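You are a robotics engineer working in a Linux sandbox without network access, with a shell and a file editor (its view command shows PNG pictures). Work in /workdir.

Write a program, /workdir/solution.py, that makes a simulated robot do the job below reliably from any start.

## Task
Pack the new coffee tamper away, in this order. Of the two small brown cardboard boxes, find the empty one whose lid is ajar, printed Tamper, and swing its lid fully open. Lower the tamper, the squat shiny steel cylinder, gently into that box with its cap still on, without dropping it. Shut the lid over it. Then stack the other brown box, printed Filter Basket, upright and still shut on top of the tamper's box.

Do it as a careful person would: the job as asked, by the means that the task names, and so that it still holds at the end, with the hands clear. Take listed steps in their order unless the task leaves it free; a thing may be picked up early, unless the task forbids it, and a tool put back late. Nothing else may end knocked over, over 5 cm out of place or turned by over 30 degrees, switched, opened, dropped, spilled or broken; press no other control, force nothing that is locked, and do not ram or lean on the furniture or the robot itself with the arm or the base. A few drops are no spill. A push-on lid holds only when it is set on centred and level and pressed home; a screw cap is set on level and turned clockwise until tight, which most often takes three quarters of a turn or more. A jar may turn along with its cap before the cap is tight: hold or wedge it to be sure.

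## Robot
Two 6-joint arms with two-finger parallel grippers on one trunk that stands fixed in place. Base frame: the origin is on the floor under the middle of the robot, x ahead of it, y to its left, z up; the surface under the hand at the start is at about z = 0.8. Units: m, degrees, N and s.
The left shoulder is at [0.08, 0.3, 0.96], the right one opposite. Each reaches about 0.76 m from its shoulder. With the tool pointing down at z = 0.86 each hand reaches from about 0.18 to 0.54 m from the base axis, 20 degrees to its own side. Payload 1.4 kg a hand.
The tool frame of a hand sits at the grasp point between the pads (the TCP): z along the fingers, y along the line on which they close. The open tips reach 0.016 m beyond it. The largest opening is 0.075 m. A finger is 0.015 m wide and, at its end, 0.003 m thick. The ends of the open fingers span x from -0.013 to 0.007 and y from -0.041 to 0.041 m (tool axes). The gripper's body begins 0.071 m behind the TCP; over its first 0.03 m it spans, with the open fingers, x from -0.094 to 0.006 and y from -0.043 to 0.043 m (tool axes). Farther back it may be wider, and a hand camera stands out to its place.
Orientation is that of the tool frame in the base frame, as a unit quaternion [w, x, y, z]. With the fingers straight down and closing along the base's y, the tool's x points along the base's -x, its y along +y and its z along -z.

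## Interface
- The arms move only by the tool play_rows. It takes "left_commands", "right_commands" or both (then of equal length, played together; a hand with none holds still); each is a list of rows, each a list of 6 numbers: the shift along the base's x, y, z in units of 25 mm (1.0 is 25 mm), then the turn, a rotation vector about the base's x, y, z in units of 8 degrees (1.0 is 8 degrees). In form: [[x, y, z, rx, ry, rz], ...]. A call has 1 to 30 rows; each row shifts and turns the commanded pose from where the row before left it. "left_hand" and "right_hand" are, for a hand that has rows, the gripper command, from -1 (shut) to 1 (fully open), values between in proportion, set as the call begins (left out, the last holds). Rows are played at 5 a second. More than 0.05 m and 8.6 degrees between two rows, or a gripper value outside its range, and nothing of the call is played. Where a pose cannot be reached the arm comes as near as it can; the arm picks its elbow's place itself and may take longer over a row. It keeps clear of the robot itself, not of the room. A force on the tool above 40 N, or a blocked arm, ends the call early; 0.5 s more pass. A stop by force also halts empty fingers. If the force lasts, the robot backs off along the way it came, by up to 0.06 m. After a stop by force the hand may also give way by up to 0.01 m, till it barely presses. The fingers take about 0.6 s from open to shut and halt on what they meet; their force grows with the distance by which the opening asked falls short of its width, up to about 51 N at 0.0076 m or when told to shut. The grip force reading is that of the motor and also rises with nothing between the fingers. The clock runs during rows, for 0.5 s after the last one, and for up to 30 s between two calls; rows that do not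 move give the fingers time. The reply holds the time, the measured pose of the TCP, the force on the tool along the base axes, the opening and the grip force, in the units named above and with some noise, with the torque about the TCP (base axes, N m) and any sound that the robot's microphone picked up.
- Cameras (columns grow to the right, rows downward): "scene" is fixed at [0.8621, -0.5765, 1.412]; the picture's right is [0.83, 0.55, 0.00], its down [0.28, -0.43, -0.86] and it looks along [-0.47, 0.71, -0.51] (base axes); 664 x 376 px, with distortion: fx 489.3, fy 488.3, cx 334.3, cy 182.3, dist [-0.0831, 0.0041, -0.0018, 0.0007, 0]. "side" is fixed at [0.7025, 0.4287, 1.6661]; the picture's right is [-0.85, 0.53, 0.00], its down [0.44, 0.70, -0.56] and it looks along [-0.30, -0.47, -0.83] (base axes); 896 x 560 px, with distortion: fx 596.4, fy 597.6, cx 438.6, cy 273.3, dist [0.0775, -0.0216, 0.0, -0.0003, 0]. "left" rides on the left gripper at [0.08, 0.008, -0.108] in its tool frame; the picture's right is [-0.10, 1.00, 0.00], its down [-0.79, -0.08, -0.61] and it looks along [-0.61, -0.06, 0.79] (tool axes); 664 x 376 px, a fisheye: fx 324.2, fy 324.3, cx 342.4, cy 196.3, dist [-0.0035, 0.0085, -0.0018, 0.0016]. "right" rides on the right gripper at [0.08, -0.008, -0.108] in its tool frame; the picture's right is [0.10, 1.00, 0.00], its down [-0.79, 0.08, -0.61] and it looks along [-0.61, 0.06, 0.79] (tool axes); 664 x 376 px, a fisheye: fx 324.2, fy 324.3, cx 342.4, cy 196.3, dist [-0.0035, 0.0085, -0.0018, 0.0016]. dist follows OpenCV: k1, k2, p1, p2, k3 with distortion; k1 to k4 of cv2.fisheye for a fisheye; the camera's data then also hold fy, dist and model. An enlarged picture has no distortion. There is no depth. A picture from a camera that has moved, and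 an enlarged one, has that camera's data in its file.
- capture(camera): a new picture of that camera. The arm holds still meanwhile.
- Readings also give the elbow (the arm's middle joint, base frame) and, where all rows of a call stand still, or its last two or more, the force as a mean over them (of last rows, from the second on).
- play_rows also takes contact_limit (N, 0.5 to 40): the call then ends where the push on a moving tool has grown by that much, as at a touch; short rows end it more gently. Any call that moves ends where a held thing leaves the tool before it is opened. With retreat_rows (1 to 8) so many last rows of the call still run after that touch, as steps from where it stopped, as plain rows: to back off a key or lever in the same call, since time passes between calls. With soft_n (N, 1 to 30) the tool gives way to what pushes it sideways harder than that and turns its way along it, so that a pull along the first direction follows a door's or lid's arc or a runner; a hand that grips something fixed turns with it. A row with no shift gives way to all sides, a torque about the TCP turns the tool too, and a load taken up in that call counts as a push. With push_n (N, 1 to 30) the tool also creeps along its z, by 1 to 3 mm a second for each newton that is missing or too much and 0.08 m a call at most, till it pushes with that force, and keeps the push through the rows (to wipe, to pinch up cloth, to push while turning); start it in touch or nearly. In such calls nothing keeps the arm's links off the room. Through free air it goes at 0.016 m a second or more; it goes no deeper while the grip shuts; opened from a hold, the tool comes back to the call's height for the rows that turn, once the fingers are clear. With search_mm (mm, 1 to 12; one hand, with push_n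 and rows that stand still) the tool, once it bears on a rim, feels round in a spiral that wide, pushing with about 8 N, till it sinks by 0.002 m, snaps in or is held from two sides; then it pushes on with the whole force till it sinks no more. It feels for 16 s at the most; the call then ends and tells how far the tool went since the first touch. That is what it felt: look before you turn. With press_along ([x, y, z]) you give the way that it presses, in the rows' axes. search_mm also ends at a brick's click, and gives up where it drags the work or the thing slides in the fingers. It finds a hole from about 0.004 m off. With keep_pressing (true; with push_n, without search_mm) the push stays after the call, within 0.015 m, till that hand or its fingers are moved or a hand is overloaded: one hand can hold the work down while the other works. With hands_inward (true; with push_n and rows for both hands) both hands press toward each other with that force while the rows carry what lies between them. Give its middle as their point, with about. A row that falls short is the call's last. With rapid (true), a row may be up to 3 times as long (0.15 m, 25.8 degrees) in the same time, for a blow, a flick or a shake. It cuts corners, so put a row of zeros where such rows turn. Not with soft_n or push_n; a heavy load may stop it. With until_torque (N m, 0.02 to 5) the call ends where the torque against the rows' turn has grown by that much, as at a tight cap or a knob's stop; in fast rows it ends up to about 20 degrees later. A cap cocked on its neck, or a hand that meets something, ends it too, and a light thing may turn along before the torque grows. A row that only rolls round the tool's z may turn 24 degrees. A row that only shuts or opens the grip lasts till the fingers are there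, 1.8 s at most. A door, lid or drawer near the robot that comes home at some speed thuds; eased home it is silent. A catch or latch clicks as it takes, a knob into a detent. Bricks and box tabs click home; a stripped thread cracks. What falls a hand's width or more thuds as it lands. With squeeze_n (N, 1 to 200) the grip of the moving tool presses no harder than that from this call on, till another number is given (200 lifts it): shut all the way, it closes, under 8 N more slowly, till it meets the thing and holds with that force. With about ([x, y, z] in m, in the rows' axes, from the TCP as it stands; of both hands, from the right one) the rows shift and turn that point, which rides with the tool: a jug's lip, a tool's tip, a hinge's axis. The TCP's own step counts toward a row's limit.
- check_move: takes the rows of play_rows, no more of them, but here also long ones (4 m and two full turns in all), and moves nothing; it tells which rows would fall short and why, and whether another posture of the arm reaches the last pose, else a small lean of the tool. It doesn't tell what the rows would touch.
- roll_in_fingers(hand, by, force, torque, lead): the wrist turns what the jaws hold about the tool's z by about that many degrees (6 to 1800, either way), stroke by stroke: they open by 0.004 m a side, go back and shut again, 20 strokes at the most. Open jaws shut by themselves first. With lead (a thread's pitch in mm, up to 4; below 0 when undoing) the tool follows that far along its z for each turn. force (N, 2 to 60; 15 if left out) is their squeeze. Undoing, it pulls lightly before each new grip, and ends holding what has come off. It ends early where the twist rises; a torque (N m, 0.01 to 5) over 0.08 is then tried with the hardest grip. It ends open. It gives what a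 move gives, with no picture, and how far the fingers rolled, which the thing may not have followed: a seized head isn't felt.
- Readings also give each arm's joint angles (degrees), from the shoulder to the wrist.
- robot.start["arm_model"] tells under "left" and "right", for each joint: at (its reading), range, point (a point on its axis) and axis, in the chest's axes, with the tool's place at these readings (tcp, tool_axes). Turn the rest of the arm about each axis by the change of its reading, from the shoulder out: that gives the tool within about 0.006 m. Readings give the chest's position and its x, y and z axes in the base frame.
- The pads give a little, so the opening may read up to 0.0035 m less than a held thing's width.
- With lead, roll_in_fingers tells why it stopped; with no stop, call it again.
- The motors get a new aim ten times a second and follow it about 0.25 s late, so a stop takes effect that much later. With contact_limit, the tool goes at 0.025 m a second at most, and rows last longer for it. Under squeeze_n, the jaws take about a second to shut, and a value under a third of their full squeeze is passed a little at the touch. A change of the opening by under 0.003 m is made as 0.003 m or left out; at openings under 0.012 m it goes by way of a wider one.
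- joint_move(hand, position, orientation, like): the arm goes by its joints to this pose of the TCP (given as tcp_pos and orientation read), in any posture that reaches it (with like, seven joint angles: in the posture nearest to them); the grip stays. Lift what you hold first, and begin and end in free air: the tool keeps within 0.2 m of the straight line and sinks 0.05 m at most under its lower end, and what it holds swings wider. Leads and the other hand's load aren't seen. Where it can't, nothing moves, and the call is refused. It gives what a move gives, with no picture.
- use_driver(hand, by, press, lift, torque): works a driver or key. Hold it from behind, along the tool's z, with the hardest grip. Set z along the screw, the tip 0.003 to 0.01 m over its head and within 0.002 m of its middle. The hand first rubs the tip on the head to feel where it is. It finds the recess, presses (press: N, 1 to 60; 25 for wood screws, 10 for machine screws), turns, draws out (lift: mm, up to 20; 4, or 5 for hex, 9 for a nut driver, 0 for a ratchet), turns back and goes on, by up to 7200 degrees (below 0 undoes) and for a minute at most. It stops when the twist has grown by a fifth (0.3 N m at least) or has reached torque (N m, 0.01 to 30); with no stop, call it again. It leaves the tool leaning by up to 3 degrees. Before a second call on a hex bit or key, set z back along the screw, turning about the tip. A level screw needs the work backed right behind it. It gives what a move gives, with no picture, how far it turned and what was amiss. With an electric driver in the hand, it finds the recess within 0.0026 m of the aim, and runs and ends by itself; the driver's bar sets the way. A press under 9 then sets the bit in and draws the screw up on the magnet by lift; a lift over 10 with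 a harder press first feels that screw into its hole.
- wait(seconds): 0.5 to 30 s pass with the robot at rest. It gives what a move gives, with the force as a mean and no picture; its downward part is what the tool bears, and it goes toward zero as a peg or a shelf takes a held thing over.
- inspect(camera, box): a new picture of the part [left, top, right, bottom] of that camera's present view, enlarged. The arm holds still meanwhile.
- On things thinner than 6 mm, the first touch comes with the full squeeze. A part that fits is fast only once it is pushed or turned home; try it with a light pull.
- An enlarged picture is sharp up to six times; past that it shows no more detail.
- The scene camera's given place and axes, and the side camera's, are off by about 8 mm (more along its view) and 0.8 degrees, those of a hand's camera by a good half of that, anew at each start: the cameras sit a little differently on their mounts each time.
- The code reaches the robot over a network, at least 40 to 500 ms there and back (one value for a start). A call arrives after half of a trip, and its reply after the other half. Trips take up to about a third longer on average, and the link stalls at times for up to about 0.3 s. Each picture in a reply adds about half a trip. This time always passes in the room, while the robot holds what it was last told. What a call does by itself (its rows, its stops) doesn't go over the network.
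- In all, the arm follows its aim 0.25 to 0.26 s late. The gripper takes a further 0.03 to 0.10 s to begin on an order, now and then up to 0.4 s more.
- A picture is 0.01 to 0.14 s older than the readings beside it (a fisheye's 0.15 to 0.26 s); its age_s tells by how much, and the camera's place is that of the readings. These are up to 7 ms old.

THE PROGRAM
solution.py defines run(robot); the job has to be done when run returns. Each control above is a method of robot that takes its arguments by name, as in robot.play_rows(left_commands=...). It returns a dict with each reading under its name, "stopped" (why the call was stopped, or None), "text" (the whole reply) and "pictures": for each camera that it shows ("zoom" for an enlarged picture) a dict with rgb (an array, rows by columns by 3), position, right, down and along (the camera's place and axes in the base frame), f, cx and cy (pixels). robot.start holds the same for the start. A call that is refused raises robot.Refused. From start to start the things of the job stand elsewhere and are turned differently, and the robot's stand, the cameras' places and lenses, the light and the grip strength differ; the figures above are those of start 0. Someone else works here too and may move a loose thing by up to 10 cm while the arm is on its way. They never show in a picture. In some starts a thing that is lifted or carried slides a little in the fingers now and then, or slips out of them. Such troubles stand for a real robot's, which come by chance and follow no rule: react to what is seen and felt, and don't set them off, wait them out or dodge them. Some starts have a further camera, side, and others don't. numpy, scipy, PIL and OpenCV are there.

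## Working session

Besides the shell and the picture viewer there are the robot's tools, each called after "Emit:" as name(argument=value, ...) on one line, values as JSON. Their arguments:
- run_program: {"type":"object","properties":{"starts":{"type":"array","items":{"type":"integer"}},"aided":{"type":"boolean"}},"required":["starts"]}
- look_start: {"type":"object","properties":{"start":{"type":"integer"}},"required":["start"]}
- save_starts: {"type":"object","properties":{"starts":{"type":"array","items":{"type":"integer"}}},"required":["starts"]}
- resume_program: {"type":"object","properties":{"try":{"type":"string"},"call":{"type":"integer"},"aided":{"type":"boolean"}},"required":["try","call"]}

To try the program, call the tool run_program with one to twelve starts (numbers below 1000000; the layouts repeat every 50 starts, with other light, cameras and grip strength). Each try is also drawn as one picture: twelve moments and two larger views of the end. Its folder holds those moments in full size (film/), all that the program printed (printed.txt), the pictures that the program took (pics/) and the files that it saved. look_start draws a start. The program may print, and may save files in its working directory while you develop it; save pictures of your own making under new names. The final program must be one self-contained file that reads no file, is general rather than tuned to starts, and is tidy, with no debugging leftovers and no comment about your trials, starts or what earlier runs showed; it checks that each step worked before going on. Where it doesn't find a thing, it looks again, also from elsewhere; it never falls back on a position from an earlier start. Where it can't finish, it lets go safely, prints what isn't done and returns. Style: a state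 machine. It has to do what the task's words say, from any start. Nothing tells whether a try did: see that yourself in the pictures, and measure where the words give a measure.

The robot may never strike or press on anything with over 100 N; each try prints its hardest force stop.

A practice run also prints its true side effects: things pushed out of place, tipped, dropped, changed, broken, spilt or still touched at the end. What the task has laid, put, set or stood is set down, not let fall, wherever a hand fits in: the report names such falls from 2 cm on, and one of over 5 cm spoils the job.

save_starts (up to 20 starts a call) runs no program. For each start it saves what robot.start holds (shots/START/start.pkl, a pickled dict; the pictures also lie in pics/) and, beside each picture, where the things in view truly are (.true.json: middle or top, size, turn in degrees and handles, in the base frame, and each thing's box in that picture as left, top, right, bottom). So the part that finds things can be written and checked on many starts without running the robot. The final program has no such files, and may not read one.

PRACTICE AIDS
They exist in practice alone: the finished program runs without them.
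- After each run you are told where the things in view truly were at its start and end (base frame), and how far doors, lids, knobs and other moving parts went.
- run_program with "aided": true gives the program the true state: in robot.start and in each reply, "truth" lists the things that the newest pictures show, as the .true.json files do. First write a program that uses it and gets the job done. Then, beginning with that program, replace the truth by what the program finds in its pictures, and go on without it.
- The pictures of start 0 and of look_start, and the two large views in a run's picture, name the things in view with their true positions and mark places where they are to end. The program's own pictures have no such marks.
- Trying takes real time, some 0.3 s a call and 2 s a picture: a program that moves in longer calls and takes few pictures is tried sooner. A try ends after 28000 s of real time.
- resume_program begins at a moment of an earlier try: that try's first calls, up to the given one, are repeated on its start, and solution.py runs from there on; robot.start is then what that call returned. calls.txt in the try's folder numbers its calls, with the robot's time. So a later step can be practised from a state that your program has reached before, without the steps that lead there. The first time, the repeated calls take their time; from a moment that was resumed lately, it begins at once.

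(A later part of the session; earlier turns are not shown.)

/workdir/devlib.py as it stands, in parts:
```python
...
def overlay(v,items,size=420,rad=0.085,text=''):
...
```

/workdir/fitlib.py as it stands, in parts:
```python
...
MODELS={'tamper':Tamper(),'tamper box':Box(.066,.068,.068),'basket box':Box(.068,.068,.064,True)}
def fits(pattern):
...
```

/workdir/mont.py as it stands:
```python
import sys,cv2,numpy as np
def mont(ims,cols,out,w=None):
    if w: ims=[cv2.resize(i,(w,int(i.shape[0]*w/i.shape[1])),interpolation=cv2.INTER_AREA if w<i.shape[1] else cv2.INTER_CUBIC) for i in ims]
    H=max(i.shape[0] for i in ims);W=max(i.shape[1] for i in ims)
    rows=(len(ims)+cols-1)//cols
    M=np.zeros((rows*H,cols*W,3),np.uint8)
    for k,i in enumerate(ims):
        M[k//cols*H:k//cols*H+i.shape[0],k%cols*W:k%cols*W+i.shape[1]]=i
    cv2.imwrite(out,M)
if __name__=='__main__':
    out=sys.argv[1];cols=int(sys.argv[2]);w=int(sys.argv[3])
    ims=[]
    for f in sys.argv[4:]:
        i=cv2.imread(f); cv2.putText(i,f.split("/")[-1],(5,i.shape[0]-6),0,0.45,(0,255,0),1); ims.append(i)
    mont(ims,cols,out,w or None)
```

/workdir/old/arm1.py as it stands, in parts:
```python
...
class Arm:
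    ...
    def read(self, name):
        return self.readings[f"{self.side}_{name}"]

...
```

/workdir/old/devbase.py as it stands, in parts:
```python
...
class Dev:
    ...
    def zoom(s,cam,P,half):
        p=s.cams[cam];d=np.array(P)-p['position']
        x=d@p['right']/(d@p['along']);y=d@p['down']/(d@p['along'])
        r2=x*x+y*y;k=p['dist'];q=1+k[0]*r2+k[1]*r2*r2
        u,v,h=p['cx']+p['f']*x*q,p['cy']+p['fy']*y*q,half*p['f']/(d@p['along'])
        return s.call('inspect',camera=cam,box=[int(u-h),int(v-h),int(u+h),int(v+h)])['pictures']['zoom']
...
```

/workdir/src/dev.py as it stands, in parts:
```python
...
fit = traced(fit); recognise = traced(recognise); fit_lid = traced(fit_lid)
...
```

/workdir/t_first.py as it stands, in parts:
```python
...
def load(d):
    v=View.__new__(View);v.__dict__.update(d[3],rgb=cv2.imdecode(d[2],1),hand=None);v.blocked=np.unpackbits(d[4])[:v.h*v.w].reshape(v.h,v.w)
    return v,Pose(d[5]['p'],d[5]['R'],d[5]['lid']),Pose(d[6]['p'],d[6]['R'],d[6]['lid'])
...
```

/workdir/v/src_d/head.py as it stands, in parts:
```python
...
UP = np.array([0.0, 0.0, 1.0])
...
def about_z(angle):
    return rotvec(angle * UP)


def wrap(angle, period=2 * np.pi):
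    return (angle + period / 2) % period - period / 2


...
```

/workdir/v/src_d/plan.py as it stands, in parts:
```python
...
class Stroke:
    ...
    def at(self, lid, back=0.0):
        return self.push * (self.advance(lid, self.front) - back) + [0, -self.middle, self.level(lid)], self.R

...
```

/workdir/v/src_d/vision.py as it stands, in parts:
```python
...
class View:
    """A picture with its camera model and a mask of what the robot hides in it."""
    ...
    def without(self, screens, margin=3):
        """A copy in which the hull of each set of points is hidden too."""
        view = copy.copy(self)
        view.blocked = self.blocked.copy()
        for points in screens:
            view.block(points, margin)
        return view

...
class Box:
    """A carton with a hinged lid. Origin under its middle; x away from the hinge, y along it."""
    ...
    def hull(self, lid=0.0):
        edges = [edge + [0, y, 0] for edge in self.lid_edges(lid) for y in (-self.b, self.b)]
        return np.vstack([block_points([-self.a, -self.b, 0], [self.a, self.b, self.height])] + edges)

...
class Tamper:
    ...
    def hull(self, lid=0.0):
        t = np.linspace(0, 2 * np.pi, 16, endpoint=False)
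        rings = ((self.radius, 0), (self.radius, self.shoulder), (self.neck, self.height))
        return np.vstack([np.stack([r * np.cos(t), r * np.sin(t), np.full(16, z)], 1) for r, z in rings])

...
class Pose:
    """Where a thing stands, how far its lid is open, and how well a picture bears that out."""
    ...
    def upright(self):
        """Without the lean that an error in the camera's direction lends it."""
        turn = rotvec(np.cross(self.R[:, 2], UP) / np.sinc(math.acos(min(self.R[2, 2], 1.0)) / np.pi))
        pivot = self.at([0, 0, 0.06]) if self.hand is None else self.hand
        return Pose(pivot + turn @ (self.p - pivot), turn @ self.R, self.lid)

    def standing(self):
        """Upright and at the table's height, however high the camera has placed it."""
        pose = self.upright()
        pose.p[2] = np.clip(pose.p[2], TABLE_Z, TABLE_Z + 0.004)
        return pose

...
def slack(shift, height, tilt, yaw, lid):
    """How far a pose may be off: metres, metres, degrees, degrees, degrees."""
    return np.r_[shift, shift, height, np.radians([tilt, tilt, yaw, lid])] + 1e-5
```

Emit:
run_program(starts=[733,730,231,238,246,167], aided=true)

```text
start 733: the program ran to its end; ended at 344 s after 178 calls; force stops 0; side effects: none; picture: runs/048_start733/film.png
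truly, at the start (base frame, m): tamper box lid middle [0.479, -0.041, 0.894], turned to 44.3 degrees (shut 0.0, open 150.0); coffee tamper middle [0.701, 0.008, 0.845], turned -70.0 degrees; tamper box middle [0.484, -0.042, 0.834], turned -104.0 degrees; basket box middle [0.577, 0.195, 0.832], turned -84.0 degrees; basket box lid middle [0.581, 0.195, 0.864], turned to -0.0 degrees (shut 0.0, open 150.0); tamping mat middle [0.61, -0.38, 0.803], turned -86.0 degrees; espresso cup middle [0.575, 0.46, 0.828], turned 180.0 degrees; espresso cup middle [0.59, 0.55, 0.828], turned 110.0 degrees; milk pitcher middle [0.701, 0.435, 0.847], turned 60.0 degrees; kitchen scale middle [0.63, -0.61, 0.809], turned -90.0 degrees; kitchen scale tare button middle [0.544, -0.665, 0.819], slid to -0.0 (shut 0.0, open 0.002); bubble wrap middle [0.694, 0.031, 0.803], its own corners [[0.645, 0.128, 0.809], [0.647, -0.067, 0.809], [0.753, -0.07, 0.803], [0.745, 0.129, 0.803]], 100% lying open; teaspoon middle [0.765, -0.41, 0.807], turned -10.0 degrees; tamper cap middle [0.701, 0.008, 0.818], turned -70.0 degrees; sugar bowl middle [0.79, -0.495, 0.82], turned -90.0 degrees
truly, at the end (base frame, m): tamper box lid middle [0.488, -0.042, 0.868], turned to -0.0 degrees (shut 0.0, open 150.0); tamper box middle [0.484, -0.041, 0.834], turned -101.0 degrees; basket box middle [0.484, -0.041, 0.901], turned -103.0 degrees; espresso cup middle [0.575, 0.46, 0.828], turned 180.0 degrees; espresso cup middle [0.59, 0.55, 0.828], turned 110.0 degrees; tamping mat middle [0.61, -0.38, 0.803], turned -86.0 degrees; kitchen scale tare button middle [0.544, -0.665, 0.819], slid to -0.0 (shut 0.0, open 0.002)
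truly, parts that move: tamper box lid turns from 0 (shut) to 150 (open) degrees: 44.3 at the start, -0 to 150 on the way, -0 at the end; basket box lid turns from 0 (shut) to 150 (open) degrees: -0 at the start, -0 to -0 on the way, -0 at the end; kitchen scale tare button slides from 0 (shut) to 2 (open) mm: -0 at the start, -0 to -0 on the way, -0 at the end

start 730: the program ran to its end; ended at 322 s after 183 calls; force stops 0; side effects: none; picture: runs/048_start730/film.png
truly, at the start (base frame, m): tamper box lid middle [0.435, 0.006, 0.894], turned to 44.3 degrees (shut 0.0, open 150.0); coffee tamper middle [0.701, 0.058, 0.845], turned -70.0 degrees; tamper box middle [0.44, 0.003, 0.834], turned -120.0 degrees; basket box middle [0.666, 0.346, 0.832], turned 63.0 degrees; tamping mat middle [0.61, -0.33, 0.803], turned -86.0 degrees; basket box lid middle [0.662, 0.348, 0.864], turned to -0.0 degrees (shut 0.0, open 150.0); espresso cup middle [0.575, 0.51, 0.828], turned 180.0 degrees; kitchen scale tare button middle [0.544, -0.615, 0.819], slid to -0.0 (shut 0.0, open 0.002); kitchen scale middle [0.63, -0.56, 0.809], turned -90.0 degrees; espresso cup middle [0.59, 0.6, 0.828], turned 110.0 degrees; milk pitcher middle [0.701, 0.485, 0.847], turned 60.0 degrees; bubble wrap middle [0.694, 0.081, 0.803], its own corners [[0.645, 0.178, 0.809], [0.647, -0.017, 0.809], [0.753, -0.02, 0.803], [0.745, 0.179, 0.803]], 100% lying open; tamper cap middle [0.701, 0.058, 0.818], turned -70.0 degrees; teaspoon middle [0.765, -0.36, 0.807], turned -10.0 degrees; sugar bowl middle [0.79, -0.445, 0.82], turned -90.0 degrees
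truly, at the end (base frame, m): tamper box lid middle [0.428, 0.094, 0.868], turned to -0.0 degrees (shut 0.0, open 150.0); tamper box middle [0.425, 0.095, 0.834], turned -115.0 degrees; basket box middle [0.429, 0.099, 0.901], turned 62.0 degrees; basket box lid middle [0.425, 0.101, 0.934], turned to -0.0 degrees (shut 0.0, open 150.0); espresso cup middle [0.575, 0.51, 0.828], turned 180.0 degrees; tamping mat middle [0.61, -0.33, 0.803], turned -86.0 degrees; espresso cup middle [0.59, 0.6, 0.828], turned 110.0 degrees
truly, parts that move: tamper box lid turns from 0 (shut) to 150 (open) degrees: 44.3 at the start, -0 to 150 on the way, -0 at the end; basket box lid turns from 0 (shut) to 150 (open) degrees: -0 at the start, -0 to 0.2 on the way, -0 at the end; kitchen scale tare button slides from 0 (shut) to 2 (open) mm: -0 at the start, -0 to -0 on the way, -0 at the end; steam wand turns from 0 (shut) to 55 (open) degrees: -0 at the start, -0 to -0 on the way, -0 at the end; brew lever turns from 0 (shut) to 62 (open) degrees: -0 at the start, -0 to -0 on the way, -0 at the end

start 231: the program ran to its end; ended at 368 s after 199 calls; force stops 0; side effects: none; picture: runs/048_start231/film.png
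truly, at the start (base frame, m): tamper box lid middle [0.37, -0.174, 0.894], turned to 44.3 degrees (shut 0.0, open 150.0); coffee tamper middle [0.701, -0.092, 0.845], turned -70.0 degrees; tamper box middle [0.373, -0.179, 0.834], turned -147.0 degrees; basket box middle [0.52, 0.172, 0.832], turned -68.0 degrees; basket box lid middle [0.524, 0.174, 0.864], turned to -0.0 degrees (shut 0.0, open 150.0); espresso cup middle [0.575, 0.36, 0.828], turned 180.0 degrees; espresso cup middle [0.59, 0.45, 0.828], turned 110.0 degrees; tamping mat middle [0.61, -0.48, 0.803], turned -86.0 degrees; milk pitcher middle [0.701, 0.335, 0.847], turned 60.0 degrees; tamper cap middle [0.701, -0.092, 0.818], turned -70.0 degrees; bubble wrap middle [0.694, -0.069, 0.803], its own corners [[0.645, 0.028, 0.809], [0.647, -0.167, 0.809], [0.753, -0.17, 0.803], [0.745, 0.029, 0.803]], 100% lying open; brew lever middle [0.647, 0.57, 1.048], turned to -0.0 degrees (shut 0.0, open 62.0)
truly, at the end (base frame, m): tamper box lid middle [0.375, -0.18, 0.868], turned to -0.0 degrees (shut 0.0, open 150.0); coffee tamper middle [0.375, -0.178, 0.842], turned -85.0 degrees; tamper box middle [0.373, -0.176, 0.834], turned -147.0 degrees; basket box middle [0.371, -0.175, 0.901], turned -52.0 degrees; basket box lid middle [0.375, -0.172, 0.934], turned to -0.0 degrees (shut 0.0, open 150.0); tamper cap middle [0.375, -0.178, 0.815], turned -85.0 degrees; espresso cup middle [0.575, 0.36, 0.828], turned 180.0 degrees; espresso cup middle [0.59, 0.45, 0.828], turned 110.0 degrees; tamping mat middle [0.61, -0.48, 0.803], turned -86.0 degrees; brew lever middle [0.647, 0.57, 1.048], turned to -0.0 degrees (shut 0.0, open 62.0)
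truly, parts that move: tamper box lid turns from 0 (shut) to 150 (open) degrees: 44.3 at the start, -0 to 150 on the way, -0 at the end; basket box lid turns from 0 (shut) to 150 (open) degrees: -0 at the start, -0 to 0.2 on the way, -0 at the end; brew lever turns from 0 (shut) to 62 (open) degrees: -0 at the start, -0 to -0 on the way, -0 at the end

start 238: the program ran to its end; ended at 316 s after 166 calls; force stops 0; side effects: none; picture: runs/048_start238/film.png
truly, at the start (base frame, m): tamper box lid middle [0.382, -0.195, 0.894], turned to 44.3 degrees (shut 0.0, open 150.0); coffee tamper middle [0.651, 0.008, 0.845], turned -70.0 degrees; tamper box middle [0.385, -0.2, 0.834], turned -150.0 degrees; basket box middle [0.561, 0.205, 0.832], turned -103.0 degrees; basket box lid middle [0.565, 0.204, 0.864], turned to -0.0 degrees (shut 0.0, open 150.0); tamping mat middle [0.56, -0.38, 0.803], turned -86.0 degrees; espresso cup middle [0.525, 0.46, 0.828], turned 180.0 degrees; espresso cup middle [0.54, 0.55, 0.828], turned 110.0 degrees; milk pitcher middle [0.651, 0.435, 0.847], turned 60.0 degrees; kitchen scale middle [0.58, -0.61, 0.809], turned -90.0 degrees; teaspoon middle [0.715, -0.41, 0.807], turned -10.0 degrees; bubble wrap middle [0.644, 0.031, 0.803], its own corners [[0.595, 0.128, 0.809], [0.597, -0.067, 0.809], [0.703, -0.07, 0.803], [0.695, 0.129, 0.803]], 100% lying open; kitchen scale tare button middle [0.494, -0.665, 0.819], slid to -0.0 (shut 0.0, open 0.002); tamper cap middle [0.651, 0.008, 0.818], turned -70.0 degrees; sugar bowl middle [0.74, -0.495, 0.82], turned -90.0 degrees; brew lever middle [0.597, 0.67, 1.048], turned to -0.0 degrees (shut 0.0, open 62.0)
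truly, at the end (base frame, m): tamper box lid middle [0.387, -0.201, 0.868], turned to -0.0 degrees (shut 0.0, open 150.0); tamper box middle [0.384, -0.197, 0.834], turned -150.0 degrees; basket box middle [0.374, -0.192, 0.901], turned -153.0 degrees; basket box lid middle [0.376, -0.196, 0.934], turned to -0.0 degrees (shut 0.0, open 150.0); espresso cup middle [0.525, 0.46, 0.828], turned 180.0 degrees; espresso cup middle [0.54, 0.55, 0.828], turned 110.0 degrees; tamping mat middle [0.56, -0.38, 0.803], turned -86.0 degrees; kitchen scale tare button middle [0.494, -0.665, 0.819], slid to -0.0 (shut 0.0, open 0.002); kitchen scale middle [0.58, -0.61, 0.809], turned -90.0 degrees; brew lever middle [0.597, 0.67, 1.048], turned to -0.0 degrees (shut 0.0, open 62.0)
truly, parts that move: tamper box lid turns from 0 (shut) to 150 (open) degrees: 44.3 at the start, -0 to 150 on the way, -0 at the end; basket box lid turns from 0 (shut) to 150 (open) degrees: -0 at the start, -0 to -0 on the way, -0 at the end; kitchen scale tare button slides from 0 (shut) to 2 (open) mm: -0 at the start, -0 to -0 on the way, -0 at the end; brew lever turns from 0 (shut) to 62 (open) degrees: -0 at the start, -0 to -0 on the way, -0 at the end

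start 246: the program ran to its end; ended at 348 s after 200 calls; force stops 0; side effects: none; picture: runs/048_start246/film.png
truly, at the start (base frame, m): tamper box lid middle [0.446, -0.187, 0.894], turned to 44.3 degrees (shut 0.0, open 150.0); coffee tamper middle [0.701, 0.008, 0.845], turned -70.0 degrees; tamper box middle [0.442, -0.184, 0.834], turned 54.0 degrees; basket box middle [0.774, 0.251, 0.832], turned -95.0 degrees; tamping mat middle [0.61, -0.38, 0.803], turned -86.0 degrees; espresso cup middle [0.575, 0.46, 0.828], turned 180.0 degrees; espresso cup middle [0.59, 0.55, 0.828], turned 110.0 degrees; milk pitcher middle [0.701, 0.435, 0.847], turned 60.0 degrees; basket box lid middle [0.778, 0.251, 0.864], turned to -0.0 degrees (shut 0.0, open 150.0); kitchen scale middle [0.63, -0.61, 0.809], turned -90.0 degrees; kitchen scale tare button middle [0.544, -0.665, 0.819], slid to -0.0 (shut 0.0, open 0.002); bubble wrap middle [0.694, 0.031, 0.803], its own corners [[0.645, 0.128, 0.809], [0.647, -0.067, 0.809], [0.753, -0.07, 0.803], [0.745, 0.129, 0.803]], 100% lying open; teaspoon middle [0.765, -0.41, 0.807], turned -10.0 degrees; tamper cap middle [0.701, 0.008, 0.818], turned -70.0 degrees; sugar bowl middle [0.79, -0.495, 0.82], turned -90.0 degrees
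truly, at the end (base frame, m): tamper box lid middle [0.497, -0.128, 0.868], turned to -0.0 degrees (shut 0.0, open 150.0); tamper box middle [0.5, -0.131, 0.834], turned 50.0 degrees; basket box middle [0.509, -0.135, 0.901], turned -130.0 degrees; espresso cup middle [0.575, 0.46, 0.828], turned 180.0 degrees; basket box lid middle [0.513, -0.137, 0.934], turned to 0.1 degrees (shut 0.0, open 150.0); espresso cup middle [0.59, 0.55, 0.828], turned 110.0 degrees; tamping mat middle [0.61, -0.38, 0.803], turned -86.0 degrees; kitchen scale tare button middle [0.544, -0.665, 0.819], slid to -0.0 (shut 0.0, open 0.002)
truly, parts that move: tamper box lid turns from 0 (shut) to 150 (open) degrees: 44.3 at the start, -0 to 150 on the way, -0 at the end; basket box lid turns from 0 (shut) to 150 (open) degrees: -0 at the start, -0 to 0.3 on the way, 0.1 at the end; kitchen scale tare button slides from 0 (shut) to 2 (open) mm: -0 at the start, -0 to -0 on the way, -0 at the end; steam wand turns from 0 (shut) to 55 (open) degrees: -0 at the start, -0 to -0 on the way, -0 at the end; steam knob turns from 0 (shut) to 120 (open) degrees: 0 at the start, 0 to 0 on the way, 0 at the end

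start 167: the program ran to its end; ended at 321 s after 166 calls; force stops 0; side effects: none; picture: runs/048_start167/film.png
truly, at the start (base frame, m): tamper box lid middle [0.447, -0.219, 0.894], turned to 44.3 degrees (shut 0.0, open 150.0); coffee tamper middle [0.701, 0.008, 0.845], turned -70.0 degrees; tamper box middle [0.45, -0.215, 0.834], turned -37.0 degrees; basket box middle [0.758, 0.267, 0.832], turned 96.0 degrees; tamping mat middle [0.61, -0.38, 0.803], turned -86.0 degrees; espresso cup middle [0.575, 0.46, 0.828], turned 180.0 degrees; espresso cup middle [0.59, 0.55, 0.828], turned 110.0 degrees; milk pitcher middle [0.701, 0.435, 0.847], turned 60.0 degrees; basket box lid middle [0.754, 0.267, 0.864], turned to -0.0 degrees (shut 0.0, open 150.0); kitchen scale middle [0.63, -0.61, 0.809], turned -90.0 degrees; kitchen scale tare button middle [0.544, -0.665, 0.819], slid to -0.0 (shut 0.0, open 0.002); bubble wrap middle [0.694, 0.031, 0.803], its own corners [[0.645, 0.128, 0.809], [0.647, -0.067, 0.809], [0.753, -0.07, 0.803], [0.745, 0.129, 0.803]], 100% lying open; teaspoon middle [0.765, -0.41, 0.807], turned -10.0 degrees; tamper cap middle [0.701, 0.008, 0.818], turned -70.0 degrees; sugar bowl middle [0.79, -0.495, 0.82], turned -90.0 degrees
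truly, at the end (base frame, m): tamper box lid middle [0.451, -0.213, 0.868], turned to -0.0 degrees (shut 0.0, open 150.0); tamper box middle [0.449, -0.217, 0.834], turned -35.0 degrees; basket box middle [0.444, -0.214, 0.901], turned 53.0 degrees; basket box lid middle [0.441, -0.212, 0.934], turned to -0.0 degrees (shut 0.0, open 150.0); espresso cup middle [0.575, 0.46, 0.828], turned 180.0 degrees; espresso cup middle [0.59, 0.55, 0.828], turned 110.0 degrees; tamping mat middle [0.61, -0.38, 0.803], turned -86.0 degrees; kitchen scale tare button middle [0.544, -0.665, 0.819], slid to -0.0 (shut 0.0, open 0.002)
truly, parts that move: tamper box lid turns from 0 (shut) to 150 (open) degrees: 44.3 at the start, -0 to 150 on the way, -0 at the end; basket box lid turns from 0 (shut) to 150 (open) degrees: -0 at the start, -0 to -0 on the way, -0 at the end; kitchen scale tare button slides from 0 (shut) to 2 (open) mm: -0 at the start, -0 to -0 on the way, -0 at the end; steam wand turns from 0 (shut) to 55 (open) degrees: -0 at the start, -0 to -0 on the way, -0 at the end; steam knob turns from 0 (shut) to 120 (open) degrees: 0 at the start, 0 to 0 on the way, 0 at the end
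```

```bash
cd /workdir; for d in runs/048_start*; do echo == $d; grep -v "^ \|^==" $d/out.txt | cut -c1-100; grep -B2 "overhang" $d/out.txt | cut -c1-170; done; fs=""; for d in runs/048_start*; do n=$(grep -B1 "overhang" $d/out.txt | grep -o "^  f[0-9]*" | tr -d ' f'); for k in $n; do cp $d/fit_$(printf %03d $k).jpg v/x_${d##*start}_$k.jpg; fs="$fs v/x_${d##*start}_$k.jpg"; done; done; python3 mont.py v/m.png 5 380 $fs; rm v/x_*.jpg
```

```text
== runs/048_start167
The tamper is packed, its box is shut, and the basket box stands on it.
cpu 29 mounts [[0.9, -1.9, 5.6, -0.1, 0.9, -3.6], [0.7, -1.5, -8.2, 5.3, 1.4, 4.4]]
  f55 #156 fit basket box [ 449.1 -212.9  872. ] yaw 52.9 tilt [-0.4 -1.3] lid 0.0 m0.88 s0.88 l0.50 v0.79 ERR [ 5.7 -0.2  2. ] y-0.1 l0.0
  f56 #156 fit tamper box [ 456.2 -215.5  800.2] yaw 52.9 tilt [-1.5  0. ] lid -0.0 m0.52 s0.69 l0.67 v0.22 ERR [ 3.7  0.6 -0.1] y-2.1 l-0.0
  overhang 0.0 | B[449, -216, 834]/0 L-0.0 [443, -214, 902]/2
== runs/048_start231
The tamper is packed, its box is shut, and the basket box stands on it.
cpu 53 mounts [[1.5, -3.5, -8.2, -1.6, 2.4, 4.2], [-2.5, 1.2, -2.9, 1.9, -0.5, 1.6]]
  f61 #177 fit basket box [ 374.5 -182.5  860.9] yaw 34.4 tilt [0.7 0.7] lid 0.0 m0.73 s0.73 l0.50 v0.74 ERR [  6.1   0.  -10. ] y-1.6 l-0.1
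  f62 #177 fit tamper box [ 377.2 -177.   789.3] yaw -53.9 tilt [-1.8  0.8] lid -0.0 m0.68 s0.75 l0.75 v0.27 ERR [  0.6   1.6 -10.8] y3.1 l-0.0
  overhang 6.5 | B[373, -177, 834]/0 L-0.0 [369, -182, 903]/3
--
  f63 #189 fit basket box [ 378.2 -173.7  863.5] yaw 35.9 tilt [-2.  -1.7] lid 0.0 m0.81 s0.81 l0.50 v0.73 ERR [ 6.6 -0.  -8.9] y-2.1 l-0.1
  f64 #189 fit tamper box [ 378.  -174.2  793. ] yaw -53.7 tilt [-1.1 -0.9] lid -0.0 m0.65 s0.75 l0.68 v0.26 ERR [ 2.7 -0.1 -7.1] y3.3 l-0.0
  overhang 2.2 | B[373, -176, 834]/0 L0.0 [370, -175, 904]/5
== runs/048_start238
The tamper is packed, its box is shut, and the basket box stands on it.
cpu 46 mounts [[-2.0, 3.4, 12.6, -2.4, 2.7, 0.5], [1.9, -3.2, 19.0, 7.8, -1.6, -5.0]]
  f60 #156 fit basket box [ 395.8 -177.3  852.1] yaw 25.9 tilt [ 1.6 -2.3] lid 0.0 m0.81 s0.81 l0.50 v0.79 ERR [ 21.1  14.7 -19.8] y-5.1 l0.0
  f61 #156 fit tamper box [ 397.1 -167.5  782.8] yaw -63.0 tilt [ 2.8 -2.6] lid -0.0 m0.33 s0.57 l0.54 v0.17 ERR [ 19.1  24.1 -17.3] y-3.0 l-0.0
  overhang 0.0 | B[384, -197, 834]/0 L-0.0 [376, -194, 904]/4
== runs/048_start246
OPEN_LID: the tamper box isn't where it was last seen
The tamper is packed, its box is shut, and the basket box stands on it.
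cpu 62 mounts [[0.2, -0.1, -6.6, 1.0, 2.3, 3.0], [3.7, -2.2, 3.5, 2.7, 2.9, 4.3]]
  f67 #190 fit basket box [ 507.6 -144.3  880.5] yaw -35.7 tilt [-1.   3.6] lid 0.0 m0.81 s0.81 l0.50 v0.80 ERR [-2.4 -6.7  9.2] y4.3 l-0.3
  f68 #190 fit tamper box [ 499.9 -146.8  811.5] yaw 144.4 tilt [-1.5  4.4] lid -0.0 m0.41 s0.48 l0.36 v0.39 ERR [-3.4 -6.2 10.1] y4.4 l-0.0
  overhang 0.0 | B[500, -131, 834]/0 L-0.0 [509, -134, 902]/1
== runs/048_start730
OPEN_LID: the tamper box isn't where it was last seen
The tamper is packed, its box is shut, and the basket box stands on it.
cpu 48 mounts [[3.8, -1.8, 0.4, -0.3, 5.2, 3.2], [1.6, -1.9, 9.6, 4.2, 0.0, 4.4]]
  f67 #173 fit basket box [429.5  87.8 895.8] yaw -27.0 tilt [-7.6  1.9] lid 0.0 m0.85 s0.85 l0.50 v0.76 ERR [-4.8 -9.7 22.8] y-0.0 l-0.2
  f68 #173 fit tamper box [433.3  80.4 825.3] yaw -25.7 tilt [-6.   2.5] lid -0.0 m0.54 s0.89 l0.42 v0.18 ERR [-4.2 -9.3 24.1] y-0.7 l-0.0
  overhang 5.8 | B[425, 95, 834]/0 L-0.0 [428, 99, 904]/3
== runs/048_start733
The tamper is packed, its box is shut, and the basket box stands on it.
cpu 35 mounts [[1.6, -0.1, -8.8, 3.4, 2.4, 1.7], [1.1, -1.9, -2.0, -0.4, -2.0, 3.4]]
  f59 #156 fit basket box [494.2 -56.  885.1] yaw -7.6 tilt [-3.2  3.8] lid 0.0 m0.84 s0.84 l0.50 v0.79 ERR [-2.7 -9.6 13.7] y5.4 l0.0
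  f60 #156 fit tamper box [488.  -61.5 815.3] yaw -6.5 tilt [-4.2  4.8] lid 0.0 m0.62 s0.88 l0.72 v0.21 ERR [ -4.  -10.2  15.3] y4.5 l0.0
  overhang 11.2 | B[483, -41, 834]/0 L-0.0 [494, -43, 903]/3
--
  f61 #168 fit basket box [483.4 -56.2 885.7] yaw -6.8 tilt [-4.2  4.4] lid 0.0 m0.80 s0.80 l0.50 v0.79 ERR [ -3.4 -10.2  13.1] y5.2 l0.0
  f62 #168 fit tamper box [487.5 -62.4 815.6] yaw -7.3 tilt [-3.8  5.3] lid 0.0 m0.53 s0.91 l0.50 v0.17 ERR [ -4.7 -10.   14.6] y3.7 l0.0
  overhang 0.7 | B[484, -41, 834]/0 L-0.0 [483, -42, 904]/5
```

View /workdir/v/m.png

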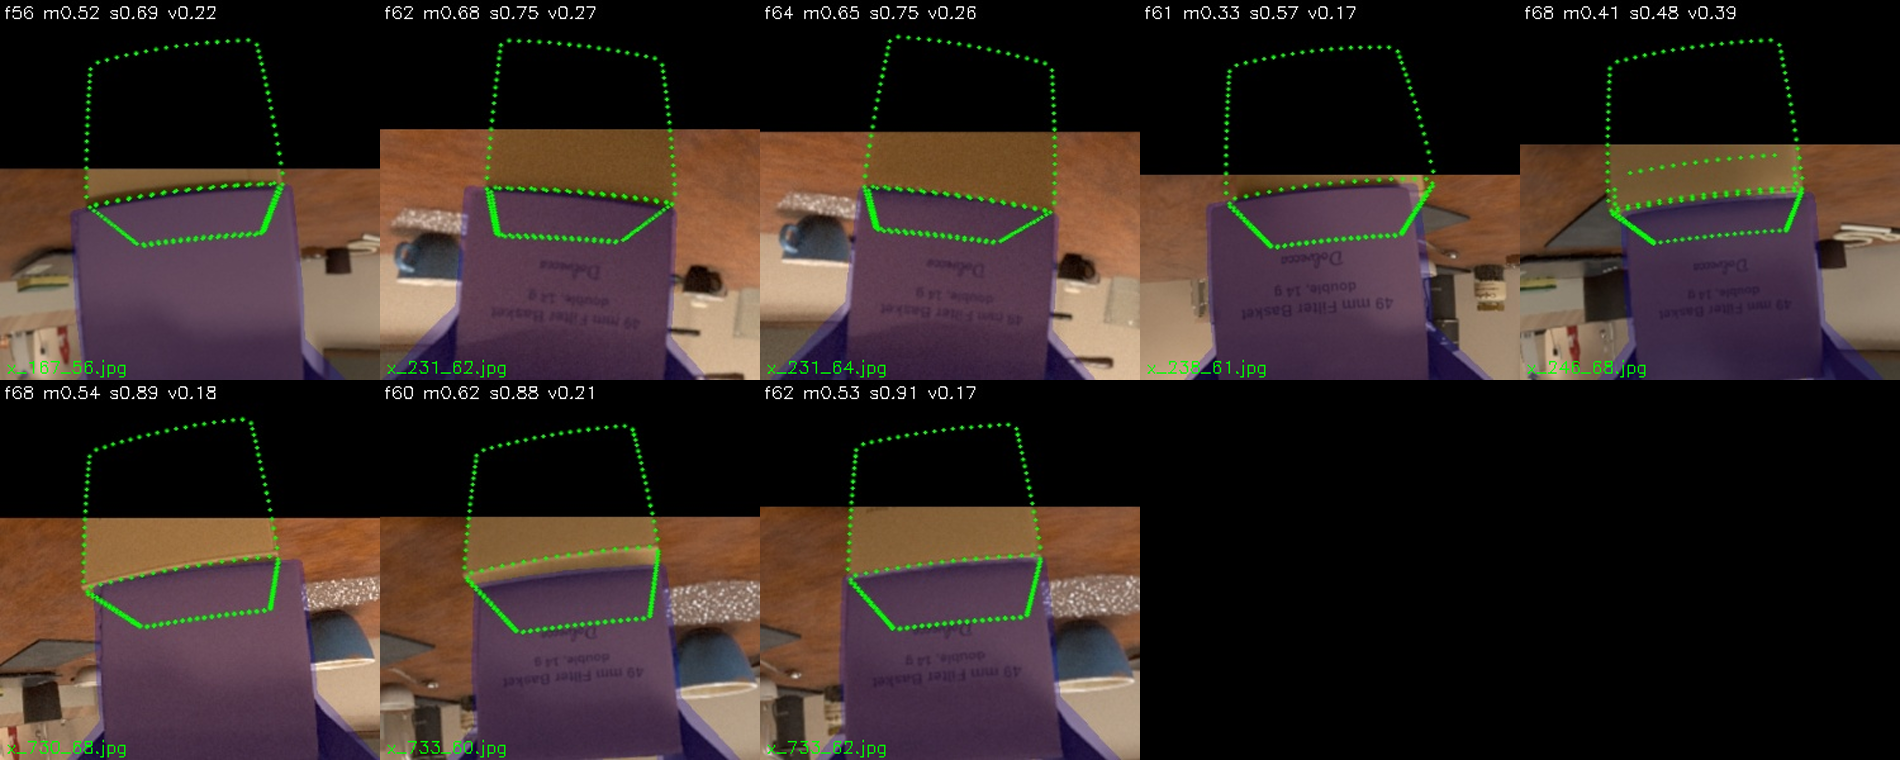

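```bash
cd /workdir; cat > t_under.py <<'E'
exec(open('fitlib.py').read())
from devlib import overlay, loadpic
from mont import mont
BOX,BK=Box(.066,.068,.068,True),MODELS['basket box']
ims=[]
for d in sorted(glob.glob(sys.argv[1])):
    log,st=pickle.load(open(d+'/log.pkl','rb'))
    L=list(fits(d))
    for j,(r,i,f,c,v,p) in enumerate(L):
        n=f['n']
        if not(f['name']=='tamper box' and c in('left','right') and n+1<len(log) and log[n][1].get('camera')=='scene' and log[n+1][0]=='inspect' and L[j-1][2]['name']=='basket box'):continue
        k=L[j-1][5];T=f['truth'];rel=np.array(T['basket box']['centre'])-T['tamper box']['centre'];yaw=T['tamper box']['yaw']
        def relof(b,k):
            dd=(k.at(0.033*UP)-b.at(0.034*UP))@b.R
            return about_z(b.yaw+wrap(np.radians(yaw)-b.yaw,np.pi/2))@dd
        side=[x[5] for x in L[:j] if x[2]['name']=='tamper box'][-1]
        under=Pose(k.p-side.R@(0.07*UP),side.R)
        vv=v.without([k.at(BK.hull())]);q=fit(vv,BOX,under,slack(0.007,0.0015,2,2,0))
        print(r,'true',(rel*1000).round(0),'hand err',(1000*(relof(q,k)-rel)).round(1),'s%.2f v%.2f'%(q.support,q.seen),end=' ')
        pic=log[n+1][3]['zoom']
        fn=[x for x in glob.glob(d+'/pics/*zoom.png') if abs(json.load(open(x[:-4]+'.json'))['cx']-pic['cx'])<0.01]
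        fn=sorted(fn)[0 if len(fn)==1 else sum(1 for l in log[:n+1] if l[0]=='inspect' and abs(l[3]['zoom']['cx']-pic['cx'])<0.01)]
        z=View(dict(pic,rgb=cv2.imread(fn)[:,:,::-1].copy()))
        k.hand=side.hand=np.array(log[n-1][2][c+'_tcp_pos'])
        b0=side.standing();k0=Pose(b0.p+0.07*UP,k.upright().R)
        W=slack(0.015,0.012,3,5,0)
        kz=fit(z,BK,k0,W);bz=fit(z.without([kz.at(BK.hull())]),BOX,Pose(kz.p-0.07*UP,b0.R),slack(0.007,0.0015,1.5,4,0))
        print('scene err',(1000*(relof(bz,kz)-rel)).round(1),'s%.2f %.2f v%.2f'%(kz.support,bz.support,bz.seen))
        ims+=[overlay(vv,[(BOX,q)],320,0.08,r),overlay(z,[(BOX,bz),(BK,kz)],320,0.11,r)]
mont(ims,6,'v/m.png')
E
python3 t_under.py 'runs/048_*'
```

```text
048_start167 true [-6.  2. 68.] hand err [ 0.4 -1.8  2.9] s0.74 v0.12 scene err [0.5 0.9 2.9] s0.64 0.82 v0.67
048_start231 true [-4. -5. 69.] hand err [ 4.3 -1.5  2.4] s0.79 v0.25 scene err [ 1.1 -0.8  2.4] s0.69 0.88 v0.65
048_start231 true [-3.  1. 70.] hand err [4.  0.3 0.3] s0.81 v0.25 scene err [0.1 0.2 1.9] s0.70 0.88 v0.62
048_start238 true [-8.  3. 70.] hand err [-0.4 -8.2  0.9] s0.64 v0.21 scene err [-0.7  0.1  2.7] s0.71 0.82 v0.79
048_start246 true [ 9. -3. 68.] hand err [-0.8  0.3  0.6] s0.68 v0.26 scene err [-0.1 -1.1  1.2] s0.64 0.73 v0.60
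048_start730 true [ 3.  4. 70.] hand err [ 0.3 -0.5  0.7] s0.93 v0.24 scene err [-1.1 -0.2  0.2] s0.66 0.73 v0.66
048_start733 true [11. -2. 69.] hand err [1.3 0.  0.3] s0.87 v0.26 scene err [-1.1 -1.5  2.8] s0.64 0.78 v0.57
048_start733 true [-1. -1. 70.] hand err [ 2.2 -0.1  0.3] s0.90 v0.24 scene err [ 0.6 -0.7  2.2] s0.66 0.82 v0.62
```

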